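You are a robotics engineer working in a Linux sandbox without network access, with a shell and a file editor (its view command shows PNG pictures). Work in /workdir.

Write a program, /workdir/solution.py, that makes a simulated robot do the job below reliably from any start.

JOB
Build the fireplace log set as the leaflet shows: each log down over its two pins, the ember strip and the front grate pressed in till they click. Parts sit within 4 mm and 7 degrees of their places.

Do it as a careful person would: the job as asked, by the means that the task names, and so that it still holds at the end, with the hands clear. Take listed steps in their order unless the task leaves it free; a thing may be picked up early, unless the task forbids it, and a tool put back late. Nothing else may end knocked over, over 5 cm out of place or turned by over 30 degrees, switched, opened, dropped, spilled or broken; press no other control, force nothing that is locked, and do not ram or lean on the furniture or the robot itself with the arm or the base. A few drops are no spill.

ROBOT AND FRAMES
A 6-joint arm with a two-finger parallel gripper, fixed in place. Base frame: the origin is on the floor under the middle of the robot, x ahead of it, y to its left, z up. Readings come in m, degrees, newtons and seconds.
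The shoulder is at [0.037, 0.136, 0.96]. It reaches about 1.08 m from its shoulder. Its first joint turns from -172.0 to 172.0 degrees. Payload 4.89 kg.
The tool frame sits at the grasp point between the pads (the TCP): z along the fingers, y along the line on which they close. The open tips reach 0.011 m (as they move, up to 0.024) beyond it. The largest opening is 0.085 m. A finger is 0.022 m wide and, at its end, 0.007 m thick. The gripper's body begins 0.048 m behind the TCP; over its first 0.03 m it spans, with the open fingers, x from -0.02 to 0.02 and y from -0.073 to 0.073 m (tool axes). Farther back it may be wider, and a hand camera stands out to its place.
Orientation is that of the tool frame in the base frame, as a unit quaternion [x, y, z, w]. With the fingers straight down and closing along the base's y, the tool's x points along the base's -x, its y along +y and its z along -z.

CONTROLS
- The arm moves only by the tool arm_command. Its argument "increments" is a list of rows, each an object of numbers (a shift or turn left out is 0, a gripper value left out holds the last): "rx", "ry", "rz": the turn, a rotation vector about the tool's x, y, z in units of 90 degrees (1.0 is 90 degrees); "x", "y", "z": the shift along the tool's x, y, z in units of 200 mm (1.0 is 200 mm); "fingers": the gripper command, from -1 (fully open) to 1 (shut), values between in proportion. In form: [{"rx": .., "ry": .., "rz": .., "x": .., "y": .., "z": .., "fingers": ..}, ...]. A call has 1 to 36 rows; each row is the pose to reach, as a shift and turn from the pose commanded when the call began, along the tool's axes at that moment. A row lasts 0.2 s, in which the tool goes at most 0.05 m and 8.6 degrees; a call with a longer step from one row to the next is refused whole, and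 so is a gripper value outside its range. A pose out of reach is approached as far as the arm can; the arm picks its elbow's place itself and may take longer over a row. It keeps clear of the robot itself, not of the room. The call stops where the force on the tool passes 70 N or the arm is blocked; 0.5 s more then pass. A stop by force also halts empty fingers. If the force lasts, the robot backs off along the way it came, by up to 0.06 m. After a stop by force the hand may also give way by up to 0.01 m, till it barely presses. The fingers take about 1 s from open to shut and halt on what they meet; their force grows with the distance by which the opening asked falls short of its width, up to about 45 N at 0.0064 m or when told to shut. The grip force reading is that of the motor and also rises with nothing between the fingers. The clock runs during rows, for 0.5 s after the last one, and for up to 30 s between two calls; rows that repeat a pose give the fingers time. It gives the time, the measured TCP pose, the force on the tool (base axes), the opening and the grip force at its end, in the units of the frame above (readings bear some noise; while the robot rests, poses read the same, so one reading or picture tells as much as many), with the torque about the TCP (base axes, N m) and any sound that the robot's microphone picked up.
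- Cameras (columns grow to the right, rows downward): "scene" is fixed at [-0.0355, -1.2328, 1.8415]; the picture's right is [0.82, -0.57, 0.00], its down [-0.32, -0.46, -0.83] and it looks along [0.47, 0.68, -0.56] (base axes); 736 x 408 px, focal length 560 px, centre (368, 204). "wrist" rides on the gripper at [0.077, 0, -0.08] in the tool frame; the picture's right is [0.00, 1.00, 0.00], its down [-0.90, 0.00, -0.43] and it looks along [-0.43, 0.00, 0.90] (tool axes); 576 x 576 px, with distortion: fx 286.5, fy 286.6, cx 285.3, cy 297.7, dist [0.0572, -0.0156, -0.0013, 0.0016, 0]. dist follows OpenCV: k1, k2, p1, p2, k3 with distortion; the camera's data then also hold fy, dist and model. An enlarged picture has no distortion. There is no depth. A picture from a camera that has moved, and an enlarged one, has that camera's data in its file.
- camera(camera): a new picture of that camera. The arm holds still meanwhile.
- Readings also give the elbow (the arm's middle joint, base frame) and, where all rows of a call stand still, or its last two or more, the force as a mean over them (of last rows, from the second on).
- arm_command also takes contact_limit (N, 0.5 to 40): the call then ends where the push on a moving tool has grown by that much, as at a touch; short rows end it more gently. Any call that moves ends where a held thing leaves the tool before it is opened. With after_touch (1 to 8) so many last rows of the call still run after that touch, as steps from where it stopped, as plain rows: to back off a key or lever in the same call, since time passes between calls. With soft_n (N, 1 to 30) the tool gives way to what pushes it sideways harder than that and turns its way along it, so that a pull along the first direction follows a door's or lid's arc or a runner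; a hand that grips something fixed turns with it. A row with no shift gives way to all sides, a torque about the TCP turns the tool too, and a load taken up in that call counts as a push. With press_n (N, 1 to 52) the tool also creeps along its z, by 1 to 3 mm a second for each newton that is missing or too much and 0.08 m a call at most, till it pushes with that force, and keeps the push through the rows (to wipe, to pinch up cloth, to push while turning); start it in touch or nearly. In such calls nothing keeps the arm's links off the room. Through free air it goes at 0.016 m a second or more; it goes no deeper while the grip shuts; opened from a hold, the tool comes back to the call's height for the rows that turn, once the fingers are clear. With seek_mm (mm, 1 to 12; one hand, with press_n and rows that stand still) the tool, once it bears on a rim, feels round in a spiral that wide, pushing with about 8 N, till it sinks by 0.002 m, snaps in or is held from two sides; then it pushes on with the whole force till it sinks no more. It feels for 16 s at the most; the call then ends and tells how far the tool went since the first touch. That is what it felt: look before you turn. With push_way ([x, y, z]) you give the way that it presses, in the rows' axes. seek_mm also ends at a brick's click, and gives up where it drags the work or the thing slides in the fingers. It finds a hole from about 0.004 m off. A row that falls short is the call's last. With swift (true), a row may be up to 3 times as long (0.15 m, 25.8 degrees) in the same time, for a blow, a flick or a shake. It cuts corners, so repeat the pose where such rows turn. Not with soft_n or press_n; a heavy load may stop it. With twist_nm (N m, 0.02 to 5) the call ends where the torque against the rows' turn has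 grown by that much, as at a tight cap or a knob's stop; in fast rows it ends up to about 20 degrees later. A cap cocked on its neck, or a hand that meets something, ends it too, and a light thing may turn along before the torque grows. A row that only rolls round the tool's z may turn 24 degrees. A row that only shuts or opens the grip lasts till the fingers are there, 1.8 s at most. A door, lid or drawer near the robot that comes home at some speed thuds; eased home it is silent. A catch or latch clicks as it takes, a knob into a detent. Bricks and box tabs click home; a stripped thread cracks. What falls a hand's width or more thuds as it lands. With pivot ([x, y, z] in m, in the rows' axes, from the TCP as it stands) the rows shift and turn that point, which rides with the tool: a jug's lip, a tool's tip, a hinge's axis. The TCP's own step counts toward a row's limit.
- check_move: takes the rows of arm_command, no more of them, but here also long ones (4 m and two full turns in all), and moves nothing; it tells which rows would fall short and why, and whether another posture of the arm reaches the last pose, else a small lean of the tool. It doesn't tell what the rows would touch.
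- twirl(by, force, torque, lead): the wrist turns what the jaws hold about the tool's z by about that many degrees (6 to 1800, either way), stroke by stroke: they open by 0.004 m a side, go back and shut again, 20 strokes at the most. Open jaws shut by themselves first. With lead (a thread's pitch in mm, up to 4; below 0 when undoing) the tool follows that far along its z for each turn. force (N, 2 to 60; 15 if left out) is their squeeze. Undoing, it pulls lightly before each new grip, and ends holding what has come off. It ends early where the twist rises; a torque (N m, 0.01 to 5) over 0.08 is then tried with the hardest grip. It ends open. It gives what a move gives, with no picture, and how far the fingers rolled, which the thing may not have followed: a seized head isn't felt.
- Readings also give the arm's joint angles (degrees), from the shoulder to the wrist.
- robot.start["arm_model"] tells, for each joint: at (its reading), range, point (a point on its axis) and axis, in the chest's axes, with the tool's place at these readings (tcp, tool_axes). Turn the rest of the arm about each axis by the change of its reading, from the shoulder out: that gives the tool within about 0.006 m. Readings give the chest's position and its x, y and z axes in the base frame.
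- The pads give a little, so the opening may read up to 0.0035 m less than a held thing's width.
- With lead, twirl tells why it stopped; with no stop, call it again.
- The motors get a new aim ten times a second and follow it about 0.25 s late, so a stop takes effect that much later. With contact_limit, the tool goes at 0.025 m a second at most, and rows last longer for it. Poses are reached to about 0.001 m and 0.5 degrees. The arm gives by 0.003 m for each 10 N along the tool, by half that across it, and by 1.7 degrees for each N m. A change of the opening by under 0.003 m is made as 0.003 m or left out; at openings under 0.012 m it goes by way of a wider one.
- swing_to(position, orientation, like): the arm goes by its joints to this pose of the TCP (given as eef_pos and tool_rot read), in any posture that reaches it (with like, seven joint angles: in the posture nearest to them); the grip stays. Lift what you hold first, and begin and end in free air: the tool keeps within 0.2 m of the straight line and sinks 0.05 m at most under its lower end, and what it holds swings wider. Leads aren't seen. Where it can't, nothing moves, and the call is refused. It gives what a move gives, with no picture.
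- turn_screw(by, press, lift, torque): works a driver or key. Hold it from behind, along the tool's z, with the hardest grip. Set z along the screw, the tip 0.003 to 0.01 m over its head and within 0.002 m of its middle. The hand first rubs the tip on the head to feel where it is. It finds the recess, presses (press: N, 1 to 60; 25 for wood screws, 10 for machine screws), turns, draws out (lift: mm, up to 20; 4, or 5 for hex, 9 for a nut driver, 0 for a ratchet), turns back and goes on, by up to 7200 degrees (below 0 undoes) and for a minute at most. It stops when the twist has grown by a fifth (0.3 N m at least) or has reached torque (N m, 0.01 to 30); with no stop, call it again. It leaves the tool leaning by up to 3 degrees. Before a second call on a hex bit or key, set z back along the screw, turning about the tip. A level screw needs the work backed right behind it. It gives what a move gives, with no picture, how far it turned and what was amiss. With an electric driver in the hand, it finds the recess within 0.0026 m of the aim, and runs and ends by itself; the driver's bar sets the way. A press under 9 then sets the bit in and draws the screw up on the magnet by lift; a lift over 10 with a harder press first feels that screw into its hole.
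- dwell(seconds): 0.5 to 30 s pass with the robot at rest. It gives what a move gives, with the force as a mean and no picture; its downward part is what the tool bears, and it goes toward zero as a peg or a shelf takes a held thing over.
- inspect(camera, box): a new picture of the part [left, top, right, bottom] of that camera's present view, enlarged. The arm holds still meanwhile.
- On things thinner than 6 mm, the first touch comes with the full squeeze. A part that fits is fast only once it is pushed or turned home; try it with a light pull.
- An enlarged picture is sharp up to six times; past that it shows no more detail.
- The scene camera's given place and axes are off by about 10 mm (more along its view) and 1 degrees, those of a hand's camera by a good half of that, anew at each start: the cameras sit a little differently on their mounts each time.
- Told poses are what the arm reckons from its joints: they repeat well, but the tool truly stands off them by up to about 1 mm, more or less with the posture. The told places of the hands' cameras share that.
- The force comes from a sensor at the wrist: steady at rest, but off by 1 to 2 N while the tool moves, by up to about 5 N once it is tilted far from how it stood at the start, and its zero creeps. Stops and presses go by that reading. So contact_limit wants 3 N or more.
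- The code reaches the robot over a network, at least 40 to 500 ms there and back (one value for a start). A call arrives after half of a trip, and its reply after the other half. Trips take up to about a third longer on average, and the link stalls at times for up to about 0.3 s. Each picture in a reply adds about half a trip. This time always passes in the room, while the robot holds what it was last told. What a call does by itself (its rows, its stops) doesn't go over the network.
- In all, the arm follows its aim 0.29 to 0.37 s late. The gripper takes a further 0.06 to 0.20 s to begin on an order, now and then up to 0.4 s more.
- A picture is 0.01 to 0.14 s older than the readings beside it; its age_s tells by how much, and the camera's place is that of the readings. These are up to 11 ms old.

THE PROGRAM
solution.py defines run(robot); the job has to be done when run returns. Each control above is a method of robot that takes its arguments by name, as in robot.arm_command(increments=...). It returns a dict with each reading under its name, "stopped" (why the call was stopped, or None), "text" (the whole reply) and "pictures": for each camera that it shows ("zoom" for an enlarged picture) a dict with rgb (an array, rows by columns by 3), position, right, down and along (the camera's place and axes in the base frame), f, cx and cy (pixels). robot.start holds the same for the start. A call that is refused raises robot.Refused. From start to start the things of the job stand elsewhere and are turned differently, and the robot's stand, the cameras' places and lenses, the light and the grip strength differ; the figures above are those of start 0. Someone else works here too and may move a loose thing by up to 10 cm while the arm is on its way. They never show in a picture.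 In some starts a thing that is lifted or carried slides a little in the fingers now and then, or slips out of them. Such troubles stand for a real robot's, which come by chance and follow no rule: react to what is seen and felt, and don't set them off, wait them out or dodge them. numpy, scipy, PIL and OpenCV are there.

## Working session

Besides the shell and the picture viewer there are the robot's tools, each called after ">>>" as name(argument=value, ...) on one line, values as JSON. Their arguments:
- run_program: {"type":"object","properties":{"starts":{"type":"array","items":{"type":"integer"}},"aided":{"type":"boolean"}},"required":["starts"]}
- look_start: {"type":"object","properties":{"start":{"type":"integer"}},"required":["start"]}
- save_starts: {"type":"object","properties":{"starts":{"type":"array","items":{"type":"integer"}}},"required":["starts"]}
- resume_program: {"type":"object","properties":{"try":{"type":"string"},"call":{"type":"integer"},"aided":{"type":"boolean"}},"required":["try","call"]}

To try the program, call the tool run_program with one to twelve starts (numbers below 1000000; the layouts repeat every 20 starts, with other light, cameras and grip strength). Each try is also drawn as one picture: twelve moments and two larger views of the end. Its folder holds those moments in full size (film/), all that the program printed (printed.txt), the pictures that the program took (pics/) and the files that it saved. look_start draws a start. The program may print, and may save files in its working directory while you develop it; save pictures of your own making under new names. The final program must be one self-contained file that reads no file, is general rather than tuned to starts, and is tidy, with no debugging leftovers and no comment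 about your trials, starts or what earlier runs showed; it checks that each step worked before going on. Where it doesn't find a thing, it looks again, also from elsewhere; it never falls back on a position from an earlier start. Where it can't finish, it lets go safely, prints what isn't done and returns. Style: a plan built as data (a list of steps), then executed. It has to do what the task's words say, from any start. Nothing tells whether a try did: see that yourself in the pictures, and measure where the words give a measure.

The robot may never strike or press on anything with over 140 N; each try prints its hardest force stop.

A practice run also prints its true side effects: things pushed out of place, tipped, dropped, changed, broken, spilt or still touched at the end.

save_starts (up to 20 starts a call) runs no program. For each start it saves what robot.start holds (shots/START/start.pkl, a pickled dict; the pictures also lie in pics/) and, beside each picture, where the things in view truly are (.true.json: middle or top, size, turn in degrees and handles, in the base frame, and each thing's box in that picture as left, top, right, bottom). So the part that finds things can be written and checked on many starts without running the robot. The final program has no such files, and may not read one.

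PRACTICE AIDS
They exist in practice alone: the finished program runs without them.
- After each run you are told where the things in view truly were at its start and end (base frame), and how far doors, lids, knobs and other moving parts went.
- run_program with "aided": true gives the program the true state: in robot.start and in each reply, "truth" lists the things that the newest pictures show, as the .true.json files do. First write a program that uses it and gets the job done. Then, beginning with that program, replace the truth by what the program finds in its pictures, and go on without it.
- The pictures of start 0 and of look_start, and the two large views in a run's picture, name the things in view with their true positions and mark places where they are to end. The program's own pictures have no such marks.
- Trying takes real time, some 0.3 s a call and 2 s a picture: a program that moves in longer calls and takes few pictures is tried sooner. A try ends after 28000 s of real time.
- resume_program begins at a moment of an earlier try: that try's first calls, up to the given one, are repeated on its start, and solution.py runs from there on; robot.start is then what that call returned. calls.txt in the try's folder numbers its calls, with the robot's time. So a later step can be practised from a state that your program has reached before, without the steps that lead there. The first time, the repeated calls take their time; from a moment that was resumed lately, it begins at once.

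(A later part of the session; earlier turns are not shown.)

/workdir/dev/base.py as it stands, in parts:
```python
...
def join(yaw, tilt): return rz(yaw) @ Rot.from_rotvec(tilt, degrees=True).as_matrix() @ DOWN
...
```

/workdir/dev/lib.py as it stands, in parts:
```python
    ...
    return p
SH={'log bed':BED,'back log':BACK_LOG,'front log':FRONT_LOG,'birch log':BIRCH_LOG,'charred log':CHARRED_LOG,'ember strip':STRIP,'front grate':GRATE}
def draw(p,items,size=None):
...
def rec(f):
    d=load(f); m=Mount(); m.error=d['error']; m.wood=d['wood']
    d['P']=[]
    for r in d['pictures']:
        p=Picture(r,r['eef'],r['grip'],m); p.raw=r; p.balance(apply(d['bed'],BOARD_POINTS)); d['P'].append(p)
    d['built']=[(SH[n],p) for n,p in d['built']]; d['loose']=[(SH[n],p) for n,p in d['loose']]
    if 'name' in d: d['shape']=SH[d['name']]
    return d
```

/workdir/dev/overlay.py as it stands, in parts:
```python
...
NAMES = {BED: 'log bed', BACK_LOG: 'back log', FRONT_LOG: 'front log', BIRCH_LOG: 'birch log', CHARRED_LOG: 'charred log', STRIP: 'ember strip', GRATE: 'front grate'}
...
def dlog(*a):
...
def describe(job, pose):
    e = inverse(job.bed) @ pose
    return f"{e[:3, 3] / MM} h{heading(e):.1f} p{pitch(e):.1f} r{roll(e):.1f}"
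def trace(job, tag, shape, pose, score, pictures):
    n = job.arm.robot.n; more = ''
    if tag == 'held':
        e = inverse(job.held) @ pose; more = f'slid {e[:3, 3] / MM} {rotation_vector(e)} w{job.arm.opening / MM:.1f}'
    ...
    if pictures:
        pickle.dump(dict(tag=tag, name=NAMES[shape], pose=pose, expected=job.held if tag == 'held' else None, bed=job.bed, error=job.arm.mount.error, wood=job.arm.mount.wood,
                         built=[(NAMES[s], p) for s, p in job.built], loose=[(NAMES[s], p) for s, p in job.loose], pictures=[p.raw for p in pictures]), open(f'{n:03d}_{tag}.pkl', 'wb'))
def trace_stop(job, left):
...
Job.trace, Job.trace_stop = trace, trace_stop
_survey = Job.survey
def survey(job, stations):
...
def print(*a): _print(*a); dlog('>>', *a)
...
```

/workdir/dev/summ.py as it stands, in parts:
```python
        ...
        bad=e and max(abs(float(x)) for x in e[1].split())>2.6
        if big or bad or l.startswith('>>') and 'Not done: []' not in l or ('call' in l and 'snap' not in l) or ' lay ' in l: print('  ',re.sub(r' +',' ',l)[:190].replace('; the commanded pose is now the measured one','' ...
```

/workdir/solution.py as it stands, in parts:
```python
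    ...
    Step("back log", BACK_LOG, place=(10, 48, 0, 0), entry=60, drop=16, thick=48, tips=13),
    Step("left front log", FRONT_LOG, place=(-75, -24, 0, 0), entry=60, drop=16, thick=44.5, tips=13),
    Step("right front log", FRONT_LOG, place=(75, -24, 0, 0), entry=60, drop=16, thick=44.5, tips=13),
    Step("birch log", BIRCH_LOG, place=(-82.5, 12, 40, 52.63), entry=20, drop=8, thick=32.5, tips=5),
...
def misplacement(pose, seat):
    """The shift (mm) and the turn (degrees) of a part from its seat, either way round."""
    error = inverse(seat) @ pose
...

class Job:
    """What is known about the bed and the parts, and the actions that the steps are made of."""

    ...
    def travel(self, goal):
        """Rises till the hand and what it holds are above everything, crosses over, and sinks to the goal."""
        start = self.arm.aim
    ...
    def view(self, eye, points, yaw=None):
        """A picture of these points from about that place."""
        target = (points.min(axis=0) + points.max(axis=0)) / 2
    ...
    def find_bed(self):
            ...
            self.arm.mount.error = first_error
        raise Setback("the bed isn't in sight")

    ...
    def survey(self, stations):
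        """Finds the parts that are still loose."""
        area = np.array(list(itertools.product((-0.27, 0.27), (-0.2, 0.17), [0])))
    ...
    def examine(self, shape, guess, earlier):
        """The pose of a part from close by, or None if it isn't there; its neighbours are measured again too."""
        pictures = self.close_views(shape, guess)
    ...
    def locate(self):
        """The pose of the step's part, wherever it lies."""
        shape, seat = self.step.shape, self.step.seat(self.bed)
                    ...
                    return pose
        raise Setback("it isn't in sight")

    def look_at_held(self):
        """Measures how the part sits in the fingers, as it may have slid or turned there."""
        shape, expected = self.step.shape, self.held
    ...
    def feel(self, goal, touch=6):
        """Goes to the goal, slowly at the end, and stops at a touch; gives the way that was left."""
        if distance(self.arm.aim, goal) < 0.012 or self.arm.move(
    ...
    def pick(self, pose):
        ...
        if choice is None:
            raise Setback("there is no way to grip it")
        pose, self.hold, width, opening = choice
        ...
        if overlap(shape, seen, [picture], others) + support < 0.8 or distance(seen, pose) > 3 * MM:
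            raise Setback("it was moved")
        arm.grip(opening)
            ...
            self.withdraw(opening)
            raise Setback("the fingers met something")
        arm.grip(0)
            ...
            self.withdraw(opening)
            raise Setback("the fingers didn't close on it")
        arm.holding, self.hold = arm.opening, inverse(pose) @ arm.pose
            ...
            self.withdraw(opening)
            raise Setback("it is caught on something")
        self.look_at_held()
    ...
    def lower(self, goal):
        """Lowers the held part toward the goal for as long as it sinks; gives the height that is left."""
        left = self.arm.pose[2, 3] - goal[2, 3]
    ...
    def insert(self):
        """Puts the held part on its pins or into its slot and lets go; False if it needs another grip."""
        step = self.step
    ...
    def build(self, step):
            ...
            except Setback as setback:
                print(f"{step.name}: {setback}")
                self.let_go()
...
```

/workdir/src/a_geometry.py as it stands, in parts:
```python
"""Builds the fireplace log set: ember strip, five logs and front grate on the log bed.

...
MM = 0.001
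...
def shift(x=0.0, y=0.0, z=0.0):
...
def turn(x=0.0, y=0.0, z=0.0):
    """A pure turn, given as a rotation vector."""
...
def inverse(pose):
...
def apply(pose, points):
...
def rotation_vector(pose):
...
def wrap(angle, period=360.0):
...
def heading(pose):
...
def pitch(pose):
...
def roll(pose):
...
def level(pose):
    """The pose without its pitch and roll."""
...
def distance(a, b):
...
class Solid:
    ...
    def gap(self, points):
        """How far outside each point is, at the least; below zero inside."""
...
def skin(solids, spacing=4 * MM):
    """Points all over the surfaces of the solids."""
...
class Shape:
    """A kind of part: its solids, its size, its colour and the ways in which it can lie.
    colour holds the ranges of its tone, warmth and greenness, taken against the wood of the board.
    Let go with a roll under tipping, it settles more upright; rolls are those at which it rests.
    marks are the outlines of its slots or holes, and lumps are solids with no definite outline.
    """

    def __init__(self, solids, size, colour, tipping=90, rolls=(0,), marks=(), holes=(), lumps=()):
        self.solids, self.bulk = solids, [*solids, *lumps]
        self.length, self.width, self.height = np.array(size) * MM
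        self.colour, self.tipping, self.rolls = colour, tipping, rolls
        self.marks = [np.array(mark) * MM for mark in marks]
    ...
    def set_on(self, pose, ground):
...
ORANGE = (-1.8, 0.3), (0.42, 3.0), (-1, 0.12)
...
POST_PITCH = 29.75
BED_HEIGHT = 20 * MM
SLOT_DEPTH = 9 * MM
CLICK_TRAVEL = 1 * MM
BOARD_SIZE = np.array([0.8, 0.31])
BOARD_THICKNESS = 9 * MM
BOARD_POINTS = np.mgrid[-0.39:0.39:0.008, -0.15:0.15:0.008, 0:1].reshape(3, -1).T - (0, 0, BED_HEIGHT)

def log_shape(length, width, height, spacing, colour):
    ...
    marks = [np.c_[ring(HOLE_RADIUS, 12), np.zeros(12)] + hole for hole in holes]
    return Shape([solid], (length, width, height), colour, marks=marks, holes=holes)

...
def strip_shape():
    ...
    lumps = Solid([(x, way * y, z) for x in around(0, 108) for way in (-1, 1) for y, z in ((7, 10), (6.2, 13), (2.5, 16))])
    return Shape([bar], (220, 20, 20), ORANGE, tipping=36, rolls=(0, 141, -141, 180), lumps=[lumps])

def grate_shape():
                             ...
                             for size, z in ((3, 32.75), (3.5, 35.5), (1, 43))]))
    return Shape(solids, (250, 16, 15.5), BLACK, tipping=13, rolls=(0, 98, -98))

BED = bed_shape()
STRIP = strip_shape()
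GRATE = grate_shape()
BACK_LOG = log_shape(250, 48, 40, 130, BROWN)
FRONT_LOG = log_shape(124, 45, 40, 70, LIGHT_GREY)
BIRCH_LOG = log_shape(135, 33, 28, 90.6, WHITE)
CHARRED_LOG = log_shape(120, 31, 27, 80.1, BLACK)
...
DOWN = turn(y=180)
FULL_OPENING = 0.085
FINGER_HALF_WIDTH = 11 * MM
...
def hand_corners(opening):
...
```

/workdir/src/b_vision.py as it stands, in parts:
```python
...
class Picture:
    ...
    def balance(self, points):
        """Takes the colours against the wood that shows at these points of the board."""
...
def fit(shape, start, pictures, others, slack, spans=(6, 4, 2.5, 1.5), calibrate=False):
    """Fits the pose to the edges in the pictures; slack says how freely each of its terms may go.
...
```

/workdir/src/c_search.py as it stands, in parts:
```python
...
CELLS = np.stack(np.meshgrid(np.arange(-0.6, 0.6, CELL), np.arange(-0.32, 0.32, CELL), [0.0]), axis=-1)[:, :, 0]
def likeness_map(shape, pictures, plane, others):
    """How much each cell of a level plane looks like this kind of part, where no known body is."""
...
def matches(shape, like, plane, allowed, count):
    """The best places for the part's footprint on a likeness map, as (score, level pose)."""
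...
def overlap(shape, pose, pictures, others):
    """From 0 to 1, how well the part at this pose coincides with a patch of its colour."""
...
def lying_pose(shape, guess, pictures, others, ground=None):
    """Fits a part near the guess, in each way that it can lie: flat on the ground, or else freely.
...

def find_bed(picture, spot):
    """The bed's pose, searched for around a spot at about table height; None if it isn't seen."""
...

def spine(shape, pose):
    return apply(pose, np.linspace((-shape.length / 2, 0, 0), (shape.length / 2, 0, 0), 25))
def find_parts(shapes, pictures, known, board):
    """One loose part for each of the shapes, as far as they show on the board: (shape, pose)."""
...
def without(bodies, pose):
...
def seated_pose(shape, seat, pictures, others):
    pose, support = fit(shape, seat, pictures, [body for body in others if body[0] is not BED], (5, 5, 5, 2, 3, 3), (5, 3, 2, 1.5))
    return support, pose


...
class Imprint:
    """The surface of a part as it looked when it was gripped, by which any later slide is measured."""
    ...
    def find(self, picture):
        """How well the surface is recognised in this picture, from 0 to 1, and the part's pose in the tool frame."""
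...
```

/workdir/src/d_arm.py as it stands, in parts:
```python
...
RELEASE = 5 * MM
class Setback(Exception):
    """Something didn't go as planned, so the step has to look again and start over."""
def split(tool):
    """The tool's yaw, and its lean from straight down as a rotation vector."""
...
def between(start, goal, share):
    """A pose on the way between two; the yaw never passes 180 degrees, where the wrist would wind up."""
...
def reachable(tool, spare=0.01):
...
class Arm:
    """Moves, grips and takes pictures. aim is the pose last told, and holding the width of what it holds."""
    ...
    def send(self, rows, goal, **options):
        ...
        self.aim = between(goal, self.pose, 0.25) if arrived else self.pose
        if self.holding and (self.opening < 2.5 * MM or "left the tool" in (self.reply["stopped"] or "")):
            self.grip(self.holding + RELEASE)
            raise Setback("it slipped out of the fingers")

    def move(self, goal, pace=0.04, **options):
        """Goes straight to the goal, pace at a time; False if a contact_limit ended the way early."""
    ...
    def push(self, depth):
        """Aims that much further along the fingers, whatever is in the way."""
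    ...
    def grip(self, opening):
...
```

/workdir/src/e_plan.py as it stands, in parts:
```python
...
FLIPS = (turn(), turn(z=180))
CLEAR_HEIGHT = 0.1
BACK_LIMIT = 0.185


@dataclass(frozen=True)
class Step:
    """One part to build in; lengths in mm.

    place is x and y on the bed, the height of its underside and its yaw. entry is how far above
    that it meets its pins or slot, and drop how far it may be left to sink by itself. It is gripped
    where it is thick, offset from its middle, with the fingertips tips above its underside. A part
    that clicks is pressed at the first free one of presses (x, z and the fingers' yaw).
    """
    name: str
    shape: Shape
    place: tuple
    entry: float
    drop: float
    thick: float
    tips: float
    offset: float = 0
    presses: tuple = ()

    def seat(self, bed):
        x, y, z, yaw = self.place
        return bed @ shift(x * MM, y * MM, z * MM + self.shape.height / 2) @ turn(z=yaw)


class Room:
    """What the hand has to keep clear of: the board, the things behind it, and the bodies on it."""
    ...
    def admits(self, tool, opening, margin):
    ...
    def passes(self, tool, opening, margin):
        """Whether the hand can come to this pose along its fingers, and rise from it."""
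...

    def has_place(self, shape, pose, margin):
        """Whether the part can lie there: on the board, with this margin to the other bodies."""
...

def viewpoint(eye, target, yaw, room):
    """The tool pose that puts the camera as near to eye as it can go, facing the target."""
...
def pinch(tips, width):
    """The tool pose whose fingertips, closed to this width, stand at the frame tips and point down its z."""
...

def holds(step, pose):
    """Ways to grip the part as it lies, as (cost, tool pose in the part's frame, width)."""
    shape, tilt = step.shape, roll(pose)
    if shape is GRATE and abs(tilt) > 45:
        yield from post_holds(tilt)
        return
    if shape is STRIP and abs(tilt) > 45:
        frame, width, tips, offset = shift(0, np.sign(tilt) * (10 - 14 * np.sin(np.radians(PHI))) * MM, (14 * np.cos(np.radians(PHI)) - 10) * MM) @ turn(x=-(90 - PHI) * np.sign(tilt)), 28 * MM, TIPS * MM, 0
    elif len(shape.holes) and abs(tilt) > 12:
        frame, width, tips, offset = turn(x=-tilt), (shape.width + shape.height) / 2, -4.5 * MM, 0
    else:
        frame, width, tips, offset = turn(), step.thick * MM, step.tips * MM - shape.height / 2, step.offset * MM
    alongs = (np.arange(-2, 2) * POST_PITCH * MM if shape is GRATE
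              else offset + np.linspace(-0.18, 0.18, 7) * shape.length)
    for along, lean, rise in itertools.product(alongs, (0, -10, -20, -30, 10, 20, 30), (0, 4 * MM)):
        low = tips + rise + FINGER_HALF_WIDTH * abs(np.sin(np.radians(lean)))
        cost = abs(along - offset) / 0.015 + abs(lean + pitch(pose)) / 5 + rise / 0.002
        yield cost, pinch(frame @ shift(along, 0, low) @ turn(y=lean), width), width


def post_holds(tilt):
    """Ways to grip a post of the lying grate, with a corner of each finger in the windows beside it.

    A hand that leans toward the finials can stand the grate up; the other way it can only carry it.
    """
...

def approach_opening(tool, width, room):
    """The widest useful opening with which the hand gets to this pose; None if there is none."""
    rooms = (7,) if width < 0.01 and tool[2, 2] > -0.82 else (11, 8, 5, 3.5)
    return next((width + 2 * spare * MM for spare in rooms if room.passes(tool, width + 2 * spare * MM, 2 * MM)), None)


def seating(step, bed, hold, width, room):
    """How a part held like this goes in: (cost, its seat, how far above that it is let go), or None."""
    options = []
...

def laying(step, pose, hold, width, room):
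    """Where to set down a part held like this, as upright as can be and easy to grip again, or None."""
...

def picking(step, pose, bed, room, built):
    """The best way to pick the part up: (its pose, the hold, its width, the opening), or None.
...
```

View /workdir/pics/m.png

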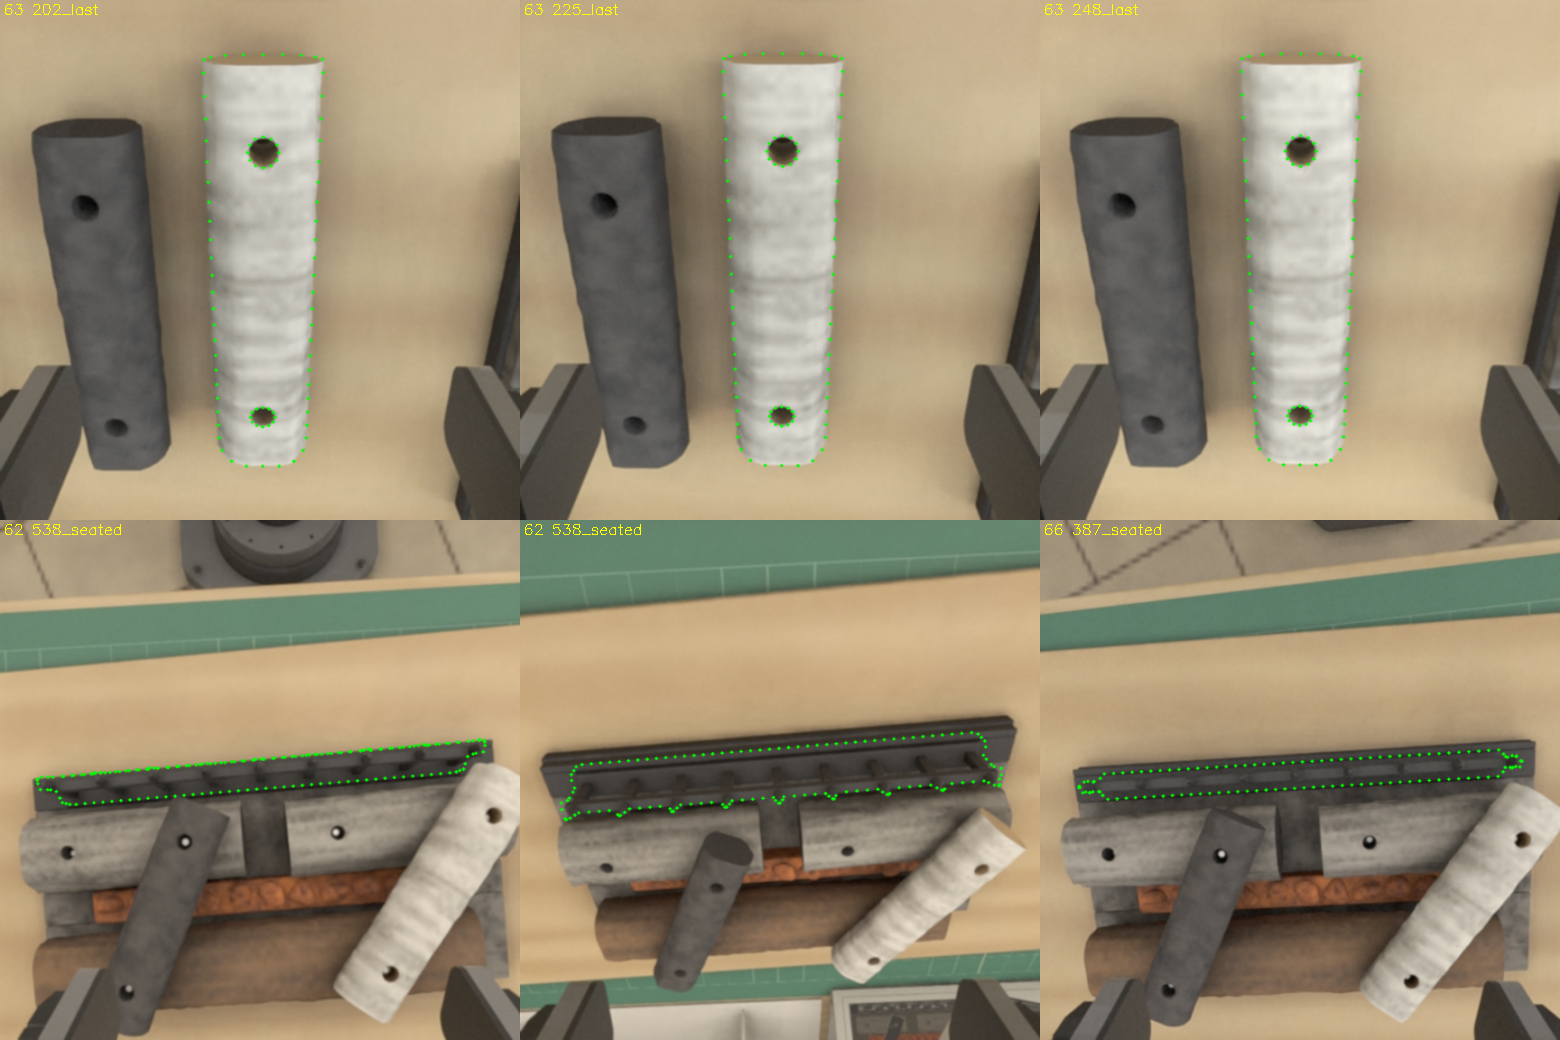

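```bash
cd /workdir && python3 - <<'E'
def sub(f,a,b,n=1):
    s=open(f).read(); assert a in s,(f,a[:60]); open(f,'w').write(s.replace(a,b,n))
def cut(f,a,b,new):
    s=open(f).read(); i=s.index(a); j=s.index(b,i) if b else len(s); open(f,'w').write(s[:i]+new+s[j:])
g='src/a_geometry.py'
cut(g,'    Let go with a roll under tipping','    marks are the outlines','''    rolls are those at which it is looked for. tips says, for each roll at which it rests, from which
    rolls it tips there when it is let go.
''')
sub(g,'colour, tipping=90, rolls=(0,), marks','colour, tips=None, rolls=(0,), marks')
sub(g,'self.colour, self.tipping, self.rolls = colour, tipping, rolls','self.colour, self.tips, self.rolls = colour, tips, rolls')
sub(g,'return Shape([solid], (length, width, height), colour, marks=marks, holes=holes)','return Shape([solid], (length, width, height), colour, {0: range(0, 92, 2)}, marks=marks, holes=holes)')
sub(g,'''    return Shape([bar], (220, 20, 20), ORANGE, tipping=36, rolls=(0, 141, -141, 180), lumps=[lumps])''','''    tips = {0: range(0, 32, 2), 90: range(90, 124, 4), 141: range(141, 160, 4)}
    return Shape([bar], (220, 20, 20), ORANGE, tips, rolls=(0, 141, -141, 180), lumps=[lumps])''')
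sub(g,'BLACK, tipping=13, rolls','BLACK, {0: range(0, 13, 3), 98: [98]}, rolls')
sub(g,'CLICK_TRAVEL = 1 * MM\n',''); sub(g,'SLOT_DEPTH = 9 * MM\n',''); sub(g,'BOARD_THICKNESS = 9 * MM\n','')

e='src/e_plan.py'
cut(e,'    place is x and y on the bed','    def seat(self','''    place is x and y on the bed, the height of its underside and its yaw. entry is how far above
    that it meets its pins or slot, and drop how far it may be left to sink by itself. It is gripped
    where it is thick, offset from its middle, with the fingertips tips above its underside. Before
    it goes in, it is looked at this far aside, toward the front. presses are the spots on its top
    (x, z and the fingers' yaw) at which it can be pressed home; one that clicks has to be.
    """
    name: str
    shape: Shape
    place: tuple
    entry: float
    drop: float
    thick: float
    tips: float
    presses: tuple
    clicks: bool = False
    offset: float = 0
    aside: float = 0

''')
sub(e,'BACK_LIMIT = 0.185\n','''BACK_LIMIT = 0.185
# The room beside the part and the margin to other things with which the open fingers may come down (mm).
CLEARANCES = [(11, 5), (8, 4.5), (5.5, 3.5), (3.5, 2.5)]
# Pinches for a strip that has rolled over: least and most roll, cost, the hand's roll, y, z, width, tips (mm).
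STRIP_PINCHES = [(45, 115, 0, 68, 4.8, 3, 28, -3.5), (45, 115, 12, 90, 0, 3, 26, -2),
                 (115, 160, 0, 135, 0, 0, 28, -4), (160, 180, 0, 180, 0, 0, 20, 1)]
''')
cut(e,'    def has_place(self','def viewpoint','''    def gap(self, shape, pose):
        """How far a part at this pose is from the nearest body."""
        return self.tree.query(apply(pose, shape.skin[::4]), distance_upper_bound=0.03)[0].min()

    def has_place(self, shape, pose, margin):
        """Whether the part can lie there: on the board, with this margin to the other bodies."""
        beyond = np.abs(apply(inverse(self.board) @ pose, shape.corners)[:, :2]) - BOARD_SIZE / 2
        return beyond.max() < -6 * MM and self.gap(shape, pose) > margin


''')
cut(e,'def holds(step','def post_holds','''def holds(step, pose):
    """Ways to grip the part as it lies, as (cost, tool pose in the part's frame, width)."""
    shape, tilt = step.shape, roll(pose)
    if shape is GRATE and abs(tilt) > 45:
        yield from post_holds(tilt)
        return
    if shape is STRIP and abs(tilt) > 45:
        side = np.sign(tilt)
        pinches = [(cost, shift(0, side * y * MM, z * MM) @ turn(x=-side * angle), width * MM, tips * MM, (0,))
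                   for least, most, cost, angle, y, z, width, tips in STRIP_PINCHES if least < abs(tilt) <= most]
    elif len(shape.holes) and abs(tilt) > 12:
        pinches = [(0, turn(x=-tilt), (shape.width + shape.height) / 2, -4.5 * MM, (0,))]
    else:
        pinches = [(0, shift(step.offset * MM), step.thick * MM, step.tips * MM - shape.height / 2, (0, 4 * MM))]
    alongs = np.arange(-1, 3) * POST_PITCH * MM if shape is GRATE else np.linspace(-0.36, 0.36, 13) * shape.length
    for cost, frame, width, tips, rises in pinches:
        for along, lean, rise in itertools.product(alongs, (0, -10, -20, -30, 10, 20, 30), rises):
            low = tips + rise + FINGER_HALF_WIDTH * abs(np.sin(np.radians(lean)))
            if low < tips + 1 * MM or len(rises) > 1:
                yield (cost + abs(along) / 0.015 + abs(lean + pitch(pose)) / 5 + rise / 0.002,
                       pinch(frame @ shift(along, 0, low) @ turn(y=lean), width), width)


''')
cut(e,'def approach_opening','def seating','''def approach_opening(tool, width, room):
    """The widest useful opening with which the hand gets to this pose; None if there is none."""
    into_windows = width < 0.01 and tool[2, 2] > -0.82
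    openings = ((width + 2 * spare * MM, margin * MM) for spare, margin in ([(7, 2)] if into_windows else CLEARANCES))
    return next((opening for opening, margin in openings if room.passes(tool, opening, margin)), None)


''')
cut(e,'def laying','def picking','''def tipped(shape, stance, angle):
    """Where a part that stands on one edge comes to lie when it tips over that edge to this roll."""
    pivot = shape.corners[np.argmin(apply(turn(x=roll(stance)), shape.corners)[:, 2])]
    return shape.set_on(shift(y=apply(stance, pivot)[1] - apply(turn(x=angle), pivot)[1]) @ turn(x=angle), 0)


def easy_holds(step, pose):
    """The best way or two to grip the part as it lies, as (tool pose in the part's frame, width)."""
    options = list(holds(step, pose))
    least = min(cost for cost, _, _ in options)
    return [(hold, width) for cost, hold, width in options if cost < least + 0.1]


def laying(step, pose, hold, width, room):
    """Where to set down a part held like this, as upright as can be and easy to grip again, or None."""
    shape, side, bare = step.shape, np.sign(roll(pose)) or 1, Room(room.board, [])
    spots = [room.board @ shift(x, y) @ turn(z=yaw) for x in np.arange(-0.36, 0.361, 0.02)
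             for y in np.arange(-0.14, 0.13, 0.01) for yaw in range(0, 360, 45)]
    spots.sort(key=lambda spot: distance(spot, pose) + abs(wrap(heading(spot) - heading(pose))) / 2000
               + 0.5 * np.linalg.norm(spot[:2, 3]))
    for (resting, angles), slope in itertools.product(shape.tips.items(), (0, 0.5, 1)):
        for angle in angles:
            stance = shape.set_on(turn(y=slope * pitch(pose)) @ turn(x=side * angle), 0)
            trial = room.board @ shift(y=-0.1) @ stance @ hold
            if np.linalg.norm(split(trial)[1]) > 58 or not bare.admits(trial, width + RELEASE, 0.5 * MM):
                continue
            rest = tipped(shape, stance, side * resting)
            mishap = tipped(shape, stance, side * 90) if angle > resting + 12 else rest
            regrips = easy_holds(step, rest)
            for spot in spots:
                if (reachable(spot @ stance @ hold, 0.02) and room.has_place(shape, spot @ rest, 0.018)
                        and room.has_place(shape, spot @ mishap, 0.016) and room.passes(spot @ stance @ hold, width + RELEASE, 4 * MM)
                        and any(reachable(spot @ rest @ again, 0.03) and room.passes(spot @ rest @ again, size + 0.014, 4 * MM)
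                                for again, size in regrips)):
                    return spot @ stance
    return None


''')
s=open(e).read().rstrip('\n')+'''


def shoving(step, pose, room):
    """How to push a part along its length to where it can be gripped: the hand's first and last pose, or None."""
    shape = step.shape
    least_gap = min(room.gap(shape, pose), 4 * MM) - 1 * MM
    options = sorted(holds(step, pose), key=lambda option: option[0])[:25]
    for way, forward, flip in itertools.product(np.arange(0.04, 0.2, 0.02), FLIPS, FLIPS):
        frame = level(pose) @ forward
        lane = [shift(*frame[:3, 0] * share) @ pose for share in np.arange(way, 0, -0.01)]
        middle, *ends = apply(inverse(room.board) @ lane[0], [(x * shape.length, 0, 0) for x in (0, -0.5, 0.5)])
        if (np.abs(middle[:2]) > BOARD_SIZE / 2 - 0.03).any() or max(end[1] for end in ends) > BACK_LIMIT - 0.02:
            continue
        tips = frame @ shift(-shape.length / 2 - FINGER_HALF_WIDTH, 0, -0.25 * shape.height)
        hands = [pinch(tips @ shift(x) @ flip, 0) for x in np.linspace(-7 * MM, way, 5)]
        if (all(room.gap(shape, place) > least_gap for place in lane) and all(room.passes(hand, 0, 2 * MM) for hand in hands)
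                and any(room.passes(lane[0] @ turned @ hold, width + 0.012, 4 * MM)
                        for _, hold, width in options for turned in [turn()])):
            return hands[0], hands[-1]
    return None
'''
s=s.replace('''any(room.passes(lane[0] @ turned @ hold, width + 0.012, 4 * MM)
                        for _, hold, width in options for turned in [turn()])''','''any(room.passes(lane[0] @ hold @ turned, width + 0.012, 4 * MM)
                        for _, hold, width in options for turned in FLIPS)''')
open(e,'w').write(s)

d='src/d_arm.py'
sub(d,'''        if self.holding and (self.opening < 2.5 * MM or "left the tool" in (self.reply["stopped"] or "")):
            self.grip(self.holding + RELEASE)
''','''        if "left the tool" in (self.reply["stopped"] or "") or (self.holding and self.opening < 2.5 * MM):
            self.grip(max(self.holding, self.opening) + RELEASE)
''')

c='src/c_search.py'
cut(c,'def find_bed','def spine','''def find_bed(picture, spot, done):
    """The pose of the bed that bears the done steps' parts, searched for around a spot; None if it isn't seen."""
    results = [(0.0, None)]
    for rise in (-0.04, 0, 0.04):
        plane = spot @ shift(z=rise)
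        like = np.max([likeness_map(shape, [picture], plane, []) for shape in {BED, *(step.shape for step in done)}], axis=0)
        for (_, guess), flip in itertools.product(matches(BED, like, plane, True, 2), (0, 180)):
            pose = guess @ turn(z=flip)
            for spans in ((14, 10, 7), (4, 3)):
                parts = [(step.shape, step.seat(pose)) for step in done]
                pose, support = fit(BED, pose, [picture], parts, (30, 30, 30, 0.05, 0.05, 10), spans)
            bodies = [(BED, pose), *parts]
            cover = np.mean([overlap(shape, at, [picture], without(bodies, at)) for shape, at in bodies])
            results.append((support + cover, pose))
    score, pose = max(results, key=lambda result: result[0])
    return pose if score > 0.9 else None


''')
sub(c,'''    pose, support = fit(shape, seat, pictures, [body for body in others if body[0] is not BED], (5, 5, 5, 2, 3, 3), (5, 3, 2, 1.5))
    return support, pose
''','''    """Fits a part near its seat; gives the share of its outline that shows there, and its pose."""
    pose, support = fit(shape, seat, pictures, others, (5, 5, 5, 2, 3, 3), (5, 3, 2, 1.5))
    return support, pose
''')
E
cat > src/f_job.py <<'E'
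# ---------------------------------------------------------------- the job

PLAN = [
    Step("ember strip", STRIP, place=(0, 10, -9, 0), entry=9, drop=2, thick=20, tips=10.5, offset=-15,
         presses=((0, 16, 0), (-20, 16, 0), (20, 16, 0)), clicks=True),
    Step("back log", BACK_LOG, place=(10, 48, 0, 0), entry=60, drop=16, thick=48, tips=13, presses=((0, 20, 0),)),
    Step("left front log", FRONT_LOG, place=(-75, -24, 0, 0), entry=60, drop=16, thick=44.5, tips=13, presses=((0, 20, 0),)),
    Step("right front log", FRONT_LOG, place=(75, -24, 0, 0), entry=60, drop=16, thick=44.5, tips=13, presses=((0, 20, 0),)),
    Step("birch log", BIRCH_LOG, place=(-82.5, 12, 40, 52.63), entry=20, drop=8, thick=32.5, tips=5, presses=((0, 14, 0),)),
    Step("charred log", CHARRED_LOG, place=(57.5, 12, 40, 64.08), entry=20, drop=8, thick=31, tips=5, presses=((0, 13.5, 0),)),
    Step("front grate", GRATE, place=(0, -63, -9, 0), entry=9, drop=2, thick=6, tips=20, offset=-POST_PITCH, aside=45,
         presses=((-POST_PITCH / 2, 32.75, 90), (POST_PITCH / 2, 32.75, 90)), clicks=True),
]

TABLE_HEIGHT = 0.77
PARK = shift(0.55, 0, 1.1) @ DOWN
# Where the hand stands to look for the bed (base frame), and the yaws and slants from which it is then measured.
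OVERVIEWS = [(0.72, -0.1), (0.66, 0.25), (0.62, -0.45), (0.5, -0.1)]
BED_VIEWS = [(0, 8, 0), (0, 38, 0), (85, 8, -15), (135, 8, -10), (-85, 8, 15), (-85, 35, 10)]
# The places over the board from which loose parts are looked for, at first and then again.
SURVEYS = [((-0.2, -0.06), (0.2, -0.06)), ((-0.36, -0.14), (0, -0.14), (0.36, -0.14))]
# The shifts (mm) and turns with which a part is offered again when it doesn't go in.
OFFERS = [(0, 0, 0), (0, 0, 0), (0, 1.5, 0), (0, -1.5, 0), (1.5, 0, 0), (-1.5, 0, 0), (0, 0, 1), (0, 0, -1)]
TRIES = 14


def misplacement(pose, seat):
    """The shift (mm) and the turn (degrees) of a part from its seat, either way round."""
    error = inverse(seat) @ pose
    error = error @ FLIPS[int(error[0, 0] < 0)]
    return error[:3, 3] / MM, np.linalg.norm(rotation_vector(error))


class Job:
    """What is known about the bed and the parts, and the actions that the steps are made of."""

    def __init__(self, robot):
        self.arm = Arm(robot)
        self.bed = self.board = None
        self.done, self.loose = [], []
        self.step = self.hold = self.imprint = self.origin = None
        self.offered = False

    @property
    def parts(self):
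        return [(step.shape, step.seat(self.bed)) for step in self.done]

    @property
    def built(self):
        return [(BED, self.bed), *self.parts]

    @property
    def room(self):
        return Room(self.board, self.built + self.loose)

    @property
    def held(self):
        return self.arm.pose @ inverse(self.hold)

    @property
    def clicked(self):
        return self.arm.snaps > sum(step.clicks for step in self.done)

    # ---- getting about and looking

    def travel(self, goal):
        """Rises till the hand and what it holds are above everything, crosses over, and sinks to the goal."""
        start, points = self.arm.aim, hand_corners(self.arm.opening)
        if self.arm.holding:
            points = np.r_[points, apply(inverse(self.hold), self.step.shape.corners)]
        hang = max(-(points @ between(start, goal, share)[2, :3]).min() for share in np.linspace(0, 1, 9))
        height = (TABLE_HEIGHT if self.board is None else self.board[2, 3]) + CLEAR_HEIGHT + hang
        for pose in (shift(z=max(height - start[2, 3], 0)) @ start, shift(z=max(height - goal[2, 3], 0)) @ goal):
            if np.abs(pose - self.arm.aim).max() > 1e-6:
                self.arm.move(pose)
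        if height > goal[2, 3]:
            self.arm.move(goal, pace=0.025)

    def picture(self, points):
        picture = self.arm.picture(points)
        picture.balance(apply(self.board, BOARD_POINTS))
        return picture

    def view(self, eye, points, yaw=None):
        """A picture of these points from about that place."""
        target = (points.min(axis=0) + points.max(axis=0)) / 2
        yaw = np.degrees(np.arctan2(target[1], target[0])) / 2 if yaw is None else yaw
        self.travel(viewpoint(eye, target, yaw, Room(self.board, [])))
        return self.picture(points)

    def close_views(self, shape, pose, slants=(-28, 0, 28)):
        frame = level(pose) @ FLIPS[int(pose[0, 0] - pose[1, 0] < 0)]
        away = 0.2 + 0.4 * shape.length
        return [self.view(apply(frame @ turn(x=slant), (0, 0, away)), apply(pose, shape.corners)) for slant in slants]

    def find_bed(self):
        """Looks for the bed from above and measures it from several sides; the first time, the camera's mount too."""
        first, mount_error = self.bed is None, self.arm.mount.error
        for x, y in OVERVIEWS:
            self.travel(shift(x, y, TABLE_HEIGHT + 0.38) @ DOWN)
            spot = shift(x + 0.08, y, TABLE_HEIGHT) @ turn(z=-90)
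            picture = self.arm.picture(apply(spot, CELLS.reshape(-1, 3)))
            picture.balance(apply(spot, BOARD_POINTS))
            guess = find_bed(picture, spot, self.done)
            if guess is None:
                continue
            if first:
                self.board = guess @ shift(z=-BED_HEIGHT)
            pictures = [self.view(guess[:3, 3] + apply(turn(z=yaw) @ turn(y=-out) @ turn(x=side), (0, 0, 0.32)),
                                  apply(guess, BED.corners), yaw) for yaw, out, side in BED_VIEWS]
            bed, support = fit(BED, guess, pictures, [(step.shape, step.seat(guess)) for step in self.done],
                               (30, 30, 30, 0.2, 0.2, 5), (24, 18, 14, 10, 7, 4, 2.5, 1.5, 1.2)[0 if first else 4:], first)
            self.trace('found', BED, bed, support, [picture] + pictures)
            if support > (0.5 if first else 0.35):
                self.bed = bed
                if first:
                    self.board = level(bed) @ shift(z=-BED_HEIGHT)
                return
            self.arm.mount.error = mount_error
        raise Setback("the bed isn't in sight")

    def check_bed(self, pictures, others):
        """Whether the bed is still about where it was; a small shift that shows clearly is taken over."""
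        pose, support = fit(BED, self.bed, pictures, self.parts + others, (10, 10, 0.05, 0.01, 0.01, 2), (6, 4, 2.5, 1.5))
        self.trace('bed', BED, pose, support, [])
        moved = np.linalg.norm(apply(pose, BED.corners) - apply(self.bed, BED.corners), axis=1).max()
        if support > 0.5 and 2 * MM < moved < 7 * MM:
            self.bed = pose
        return support > 0.25 and moved < 7 * MM

    def survey(self, stations):
        """Finds the parts that are still loose."""
        area = np.array(list(itertools.product((-0.27, 0.27), (-0.2, 0.17), [0])))
        pictures = [self.view(apply(self.board, (x, y, 0.42)), apply(self.board @ shift(x), area), 0) for x, y in stations]
        if not self.check_bed(pictures, []):
            self.find_bed()
        self.loose = find_parts([step.shape for step in PLAN if step not in self.done], pictures, self.built, self.board)
        return pictures

    def examine(self, shape, guess, earlier):
        """The pose of a part from close by, or None if it isn't there; its neighbours are measured again too."""
        pictures = self.close_views(shape, guess)
        self.loose = without(self.loose, guess)
        others = self.built + self.loose
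        score, pose = lying_pose(shape, guess, pictures, others, self.board[2, 3])
        if score < 1.5:
            free_score, free_pose = lying_pose(shape, pose, pictures, others)
            score, pose = (free_score, free_pose) if free_score > score + 0.08 else (score, pose)
        self.trace('examine', shape, pose, score, pictures)
        if score < 1.05:
            return None
        for index, (kind, place) in enumerate(self.loose):
            if cdist(spine(shape, pose), spine(kind, place)).min() < 0.09:
                around_it = self.built + without(self.loose, place) + [(shape, pose)]
                self.loose[index] = kind, lying_pose(kind, place, pictures + earlier, around_it, self.board[2, 3])[1]
        return pose

    def locate(self):
        """The pose of the step's part, wherever it lies."""
        self.arm.grip(FULL_OPENING)
        shape = self.step.shape
        for stations in SURVEYS:
            pictures = self.survey(stations)
            seat = self.step.seat(self.bed)
            for guess in sorted((pose for kind, pose in self.loose if kind is shape), key=lambda pose: distance(pose, seat)):
                pose = self.examine(shape, guess, pictures)
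                if pose is not None:
                    return pose
        raise Setback("it isn't in sight")

    def look_at_held(self):
        """Measures how the part sits in the fingers, as it may have slid or turned there."""
        picture = self.picture(np.r_[apply(self.held, self.step.shape.corners), apply(self.bed, BED.corners)])
        score, in_tool = self.imprint.find(picture)
        self.trace('held', self.step.shape, self.arm.pose @ in_tool, score, [picture])
        if score < 0.4:
            raise Setback("it has shifted in the fingers")
        self.hold = inverse(in_tool)
        return picture

    def placement(self):
        """How the step's part sits at its seat: its shift and turn from there, or None if it doesn't show there."""
        shape, seat = self.step.shape, self.step.seat(self.bed)
        self.arm.grip(FULL_OPENING)
        pictures = self.close_views(shape, seat, (-25, 25))
        if not self.check_bed(pictures, [(shape, seat)]):
            self.find_bed()
        seat = self.step.seat(self.bed)
        score, pose = seated_pose(shape, seat, pictures, self.parts)
        self.trace('seated', shape, pose, score, pictures)
        return misplacement(pose, seat) if score > 0.35 else None

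    # ---- acting

    def feel(self, goal, touch=6):
        """Goes to the goal, slowly at the end, and stops at a touch; gives the way that was left."""
        way = distance(self.arm.aim, goal)
        if way < 0.012 or self.arm.move(between(goal, self.arm.aim, 0.008 / way), pace=4 * MM, contact_limit=touch):
            self.arm.move(goal, pace=1.5 * MM, contact_limit=touch)
        return distance(self.arm.pose, goal)

    def withdraw(self, opening):
        self.arm.grip(opening)
        self.arm.move(self.arm.pose @ shift(z=-0.045), pace=0.008)

    def shove(self, pose):
        """Pushes a part that lies too tight to be gripped out into the open."""
        way = shoving(self.step, pose, self.room)
        if way is None:
            raise Setback("there is no way to grip it")
        first, last = way
        self.trace('shove', self.step.shape, shift(*(last - first)[:3, 3]) @ pose, 0, [])
        self.arm.grip(0)
        self.travel(first @ shift(z=-0.05))
        if self.feel(first) < 4 * MM:
            self.arm.move(last, pace=5 * MM, contact_limit=8)
            self.arm.move(between(self.arm.aim, first, 4 * MM / max(distance(self.arm.aim, first), 4 * MM)))

    def pick(self, pose):
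        """Grips the part and lifts it; False if it had to be pushed free first."""
        shape, arm, others = self.step.shape, self.arm, self.built + self.loose
        choice = picking(self.step, pose, self.bed, self.room, Room(self.board, self.built))
        if choice is None:
            self.shove(pose)
            self.travel(arm.aim)
            return False
        pose, hold, width, opening = choice
        tool = pose @ hold
        self.travel(tool @ shift(z=-np.clip((self.board[2, 3] + 0.085 - tool[2, 3]) / -tool[2, 2], 0.04, 0.07)))
        picture = self.picture(apply(pose, shape.corners))
        seen, support = fit(shape, pose, [picture], others, (1, 2, 0.1, 0.05, 0.05, 0.5), (6, 4, 2.5))
        self.trace('last', shape, seen, overlap(shape, seen, [picture], others) + support, [picture])
        if overlap(shape, seen, [picture], others) + support < 0.8 or distance(seen, pose) > 3 * MM:
            raise Setback("it was moved")
        arm.grip(opening)
        self.require(self.feel(tool) < 4 * MM, opening, "the fingers met something")
        arm.grip(0)
        self.require(abs(arm.opening - width) < 5 * MM, opening, "the fingers didn't close on it")
        arm.holding, self.hold, self.origin = arm.opening, inverse(pose) @ arm.pose, pose
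        picture = self.picture(apply(pose, shape.corners))
        self.imprint = Imprint(shape, pose, picture)
        self.trace('grasp', shape, pose, 0, [picture])
        self.require(arm.move(shift(z=0.03) @ arm.aim, pace=5 * MM, contact_limit=25), opening, "it is caught on something")
        self.look_at_held()
        return True

    def require(self, condition, opening, trouble):
        if not condition:
            self.withdraw(opening)
            raise Setback(trouble)

    def set_down(self):
        """Sets the held part down on the board where it can be gripped better, or else where it came from."""
        spot = laying(self.step, self.held, self.hold, self.arm.holding, self.room)
        spot = self.origin if spot is None else spot
        self.trace('lay', self.step.shape, spot, 0, [])
        self.travel(shift(z=0.03) @ spot @ self.hold)
        self.offered = False
        self.feel(shift(z=-0.012) @ spot @ self.hold, touch=4)
        self.withdraw(self.arm.holding + RELEASE)

    def lower(self, goal):
        """Lowers the held part toward the goal for as long as it sinks; gives the height that is left."""
        left = self.arm.pose[2, 3] - goal[2, 3]
        while not self.arm.move(shift(z=-left) @ self.arm.aim, pace=1.5 * MM, contact_limit=12, soft_n=2):
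            left, before = self.arm.pose[2, 3] - goal[2, 3], left
            self.trace_stop(left)
            if before - left < 0.8 * MM or left < 2.5 * MM or self.clicked:
                break
        return self.arm.pose[2, 3] - goal[2, 3]

    def hover(self, rise, offer):
        """Holds the part that far over its entry, shifted and turned by the offer.

        Gives the hand's pose for letting go and the part's drop from there, or None if the hand won't fit in.
        """
        way = seating(self.step, self.bed, self.hold, self.arm.holding, Room(self.board, self.built))
        if way is None:
            return None
        _, seat, drop = way
        x, y, yaw = offer
        goal = (shift(*self.bed[:3, :3] @ (x * MM, y * MM, (self.step.entry + rise) * MM))
                @ seat @ turn(z=yaw) @ self.hold)
        (self.travel if distance(self.arm.aim, goal) > 0.07 else self.arm.move)(goal)
        return shift(z=drop) @ seat @ self.hold, drop

    def insert(self):
        """Puts the held part on its pins or into its slot and lets go; False if it needs another grip."""
        step = self.step
        for offer in OFFERS:
            if seating(step, self.bed, self.hold, self.arm.holding, Room(self.board, self.built)) is None:
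                return False
            self.offered = True
            self.hover(20, (0, -step.aside, 0))
            picture = self.look_at_held()
            if not self.check_bed([picture], [(step.shape, self.held)]):
                raise Setback("the bed was moved")
            way = (not step.aside or self.hover(20, offer)) and self.hover(5, offer)
            if not way:
                return False
            goal, drop = way
            start = self.arm.pose
            left = self.lower(shift(z=-1.5 * MM) @ goal) - 1.5 * MM
            self.trace_stop(left)
            if self.clicked or left < (4 * MM if step.clicks else step.drop * MM - drop):
                self.withdraw(self.arm.holding + RELEASE)
                return True
            self.arm.move(shift(z=start[2, 3] + 0.015 - self.arm.pose[2, 3]) @ self.arm.pose, pace=5 * MM)
        return False

    def press(self, highest, limit):
        """Presses on the part with the shut fingers, harder and harder up to limit, till it clicks or is down.

        A part whose top is met higher than highest above its place isn't lined up, and is left alone.
        """
        arm, seat, room = self.arm, self.step.seat(self.bed), Room(self.board, self.built)
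        tools = [pinch(seat @ shift(x * MM, 0, z * MM) @ turn(z=yaw), 0) for x, z, yaw in self.step.presses]
        arm.grip(0)
        for tool in (tool for tool in tools if room.passes(tool, 0, 1 * MM)):
            self.travel(tool @ shift(z=-highest - 0.02))
            idle = arm.force
            self.feel(tool @ shift(z=3 * MM))
            lined_up = -2.5 * MM < arm.pose[2, 3] - tool[2, 3] < highest
            for _ in range(18 * lined_up):
                if self.clicked or (arm.force - idle)[2] > limit or arm.pose[2, 3] < tool[2, 3] - 7 * MM:
                    break
                arm.push(2 * MM)
                self.trace_stop(tool[2, 3] - arm.pose[2, 3])
            arm.move(arm.pose @ shift(z=-0.06), pace=0.008)
            if self.clicked or not lined_up:
                return

    def sits(self):
        """Whether the part is in its place; it is pressed home first if it has to click or still stands high."""
        if self.step.clicks:
            if not self.clicked:
                self.press(highest=6.5 * MM, limit=58)
            return self.clicked and self.placement() is not None
        placement = self.placement()
        if placement is not None and placement[0][2] > 2:
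            self.press(highest=0.02, limit=12)
            placement = self.placement()
        return placement is not None and np.abs(placement[0]).max() < 3 and placement[1] < 5

    def let_go(self):
        """Frees the hand, setting down what it holds, and raises it."""
        for _ in range(3):
            try:
                if self.arm.holding:
                    self.set_down()
                self.travel(self.arm.pose)
                return
            except Setback as setback:
                print(f"letting go: {setback}")

    def build(self, step):
        """Carries out one step, starting over after each setback; whether its part is in place."""
        self.step, self.offered = step, False
        for _ in range(TRIES):
            try:
                if self.bed is None:
                    self.find_bed()
                if not self.offered and self.pick(self.locate()) and not self.insert():
                    self.set_down()
                if self.offered and self.sits():
                    self.done.append(step)
                    return True
                if self.offered:
                    self.offered = False
                    print(f"{step.name}: it doesn't sit in its place")
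            except (Setback, self.arm.robot.Refused) as setback:
                print(f"{step.name}: {setback}")
                self.let_go()
        return False

    def trace(self, *things):
        pass

    def trace_stop(self, *things):
        pass


def run(robot):
    job = Job(robot)
    for step in PLAN:
        if not job.build(step):
            break
    job.let_go()
    job.travel(PARK)
    missing = [step.name for step in PLAN if step not in job.done]
    print("Not done: " + ", ".join(missing) if missing else "The log set is built.")
E
python3 - <<'E'
def sub(f,a,b,n=1):
    s=open(f).read(); assert a in s,(f,a[:60]); open(f,'w').write(s.replace(a,b,n))
sub('/workdir/src/a_geometry.py','.reshape(3, -1).T - (0, 0, BED_HEIGHT)','.reshape(3, -1).T')
sub('/workdir/dev/lib.py',"p.balance(apply(d['bed'],BOARD_POINTS))","p.balance(apply(d['bed']@shift(z=-.02),BOARD_POINTS))")
o='/workdir/dev/overlay.py'
sub(o,"    e = inverse(job.bed) @ pose\n","    e = inverse(pose if job.bed is None else job.bed) @ pose\n")
sub(o,"bed=job.bed, error=job.arm.mount.error, wood=job.arm.mount.wood,\n                         built=[(NAMES[s], p) for s, p in job.built]","bed=pose if job.bed is None else job.bed, error=job.arm.mount.error, wood=job.arm.mount.wood,\n                         built=[(NAMES[s], p) for s, p in (job.built if job.bed is not None else [])]")
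sub(o,"_survey = Job.survey","""_feel = Job.feel
def feel(job, goal, touch=6):
    left = _feel(job, goal, touch)
    if left > 1.5 * MM: dlog(job.arm.robot.n, '  feel', round(left / MM, 1), 'F', job.arm.force, 'tool', describe(job, job.arm.pose @ DOWN), 'w', round(job.arm.opening / MM, 1))
    return left
Job.feel = feel
_survey = Job.survey""")
sub('/workdir/dev/summ.py',"'Not done: []' not in l","'is built' not in l")
sub('/workdir/dev/summ.py',"' lay ' in l","' lay ' in l or ' shove ' in l")
E
./build.sh overlay; cat dev/t11.py
```

```text
1469 solution.py
from lib import *
import json
for s in ([int(a) for a in sys.argv[1:]] or range(20)):
    T={}
    for f in ('wrist','scene'):
        for g in glob.glob(f'../shots/{s}/pics/*{f}*.true.json'):
            J=json.load(open(g)); J=J if isinstance(J,list) else J.get('things',J)
            for t in J:
                if t['name'] in SH: T[(t['name'],tuple(t['centre']))]=t
    T=list(T.values())
    b=[t for t in T if t['name']=='log bed'][0]; bed=shift(*b['centre'][:2],.77)@turn(z=b['yaw']); board=bed@shift(z=-.02)
    for sign in (1,-1):
      loose=[]
      for t in T:
        sh=SH[t['name']]
        if sh is BED: continue
        R=turn(z=t['yaw'])@turn(x=sign*t['tilt']); c=apply(R,(sh.corners.min(0)+sh.corners.max(0))/2)
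        loose.append((sh,sh.set_on(shift(*(t['centre']-c))@R,.75)))
      built=[(BED,bed)]; out=[]; t0=time.time()
      for step in PLAN:
        cand=[p for sh,p in loose if sh is step.shape]
        if not cand: out.append('?'); continue
        pose=cand[0]; loose=without(loose,pose); txt=''
        for k in range(4):
            room=Room(board,built+loose); r=picking(step,pose,bed,room,Room(board,built))
            if r is None: txt+='NONE'; break
            ly,hold,w,op=r; y,l=split(ly@hold); way=seating(step,bed,hold,w,Room(board,built))
            tip=apply(hold,(0,0,tip_reach(w)))/MM
            txt+=f'[{tip[0]:.0f},{y:.0f},{np.linalg.norm(l):.0f}°,{(op-w)/2/MM:.0f}'
            if way: txt+=f'>{split(way[1]@hold)[0]:.0f},{way[2]/MM:.0f}]'; break
            q=laying(step,ly,hold,w,room); e=inverse(board)@q; y,l=split(q@hold)
            txt+=f' lay {e[0,3]/MM:.0f},{e[1,3]/MM:.0f},h{heading(e):.0f} r{roll(q):.0f} y{y:.0f} {np.linalg.norm(l):.0f}°]'
            pose=step.shape.set_on(level(q)@turn(x=roll(q) if abs(roll(q))>80 else 0),.75)
        out.append(txt); built.append((step.shape,step.seat(bed)))
      print(s,sign,round(time.time()-t0,1),' '.join(out))
      if all(t['tilt']<5 for t in T): break
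```

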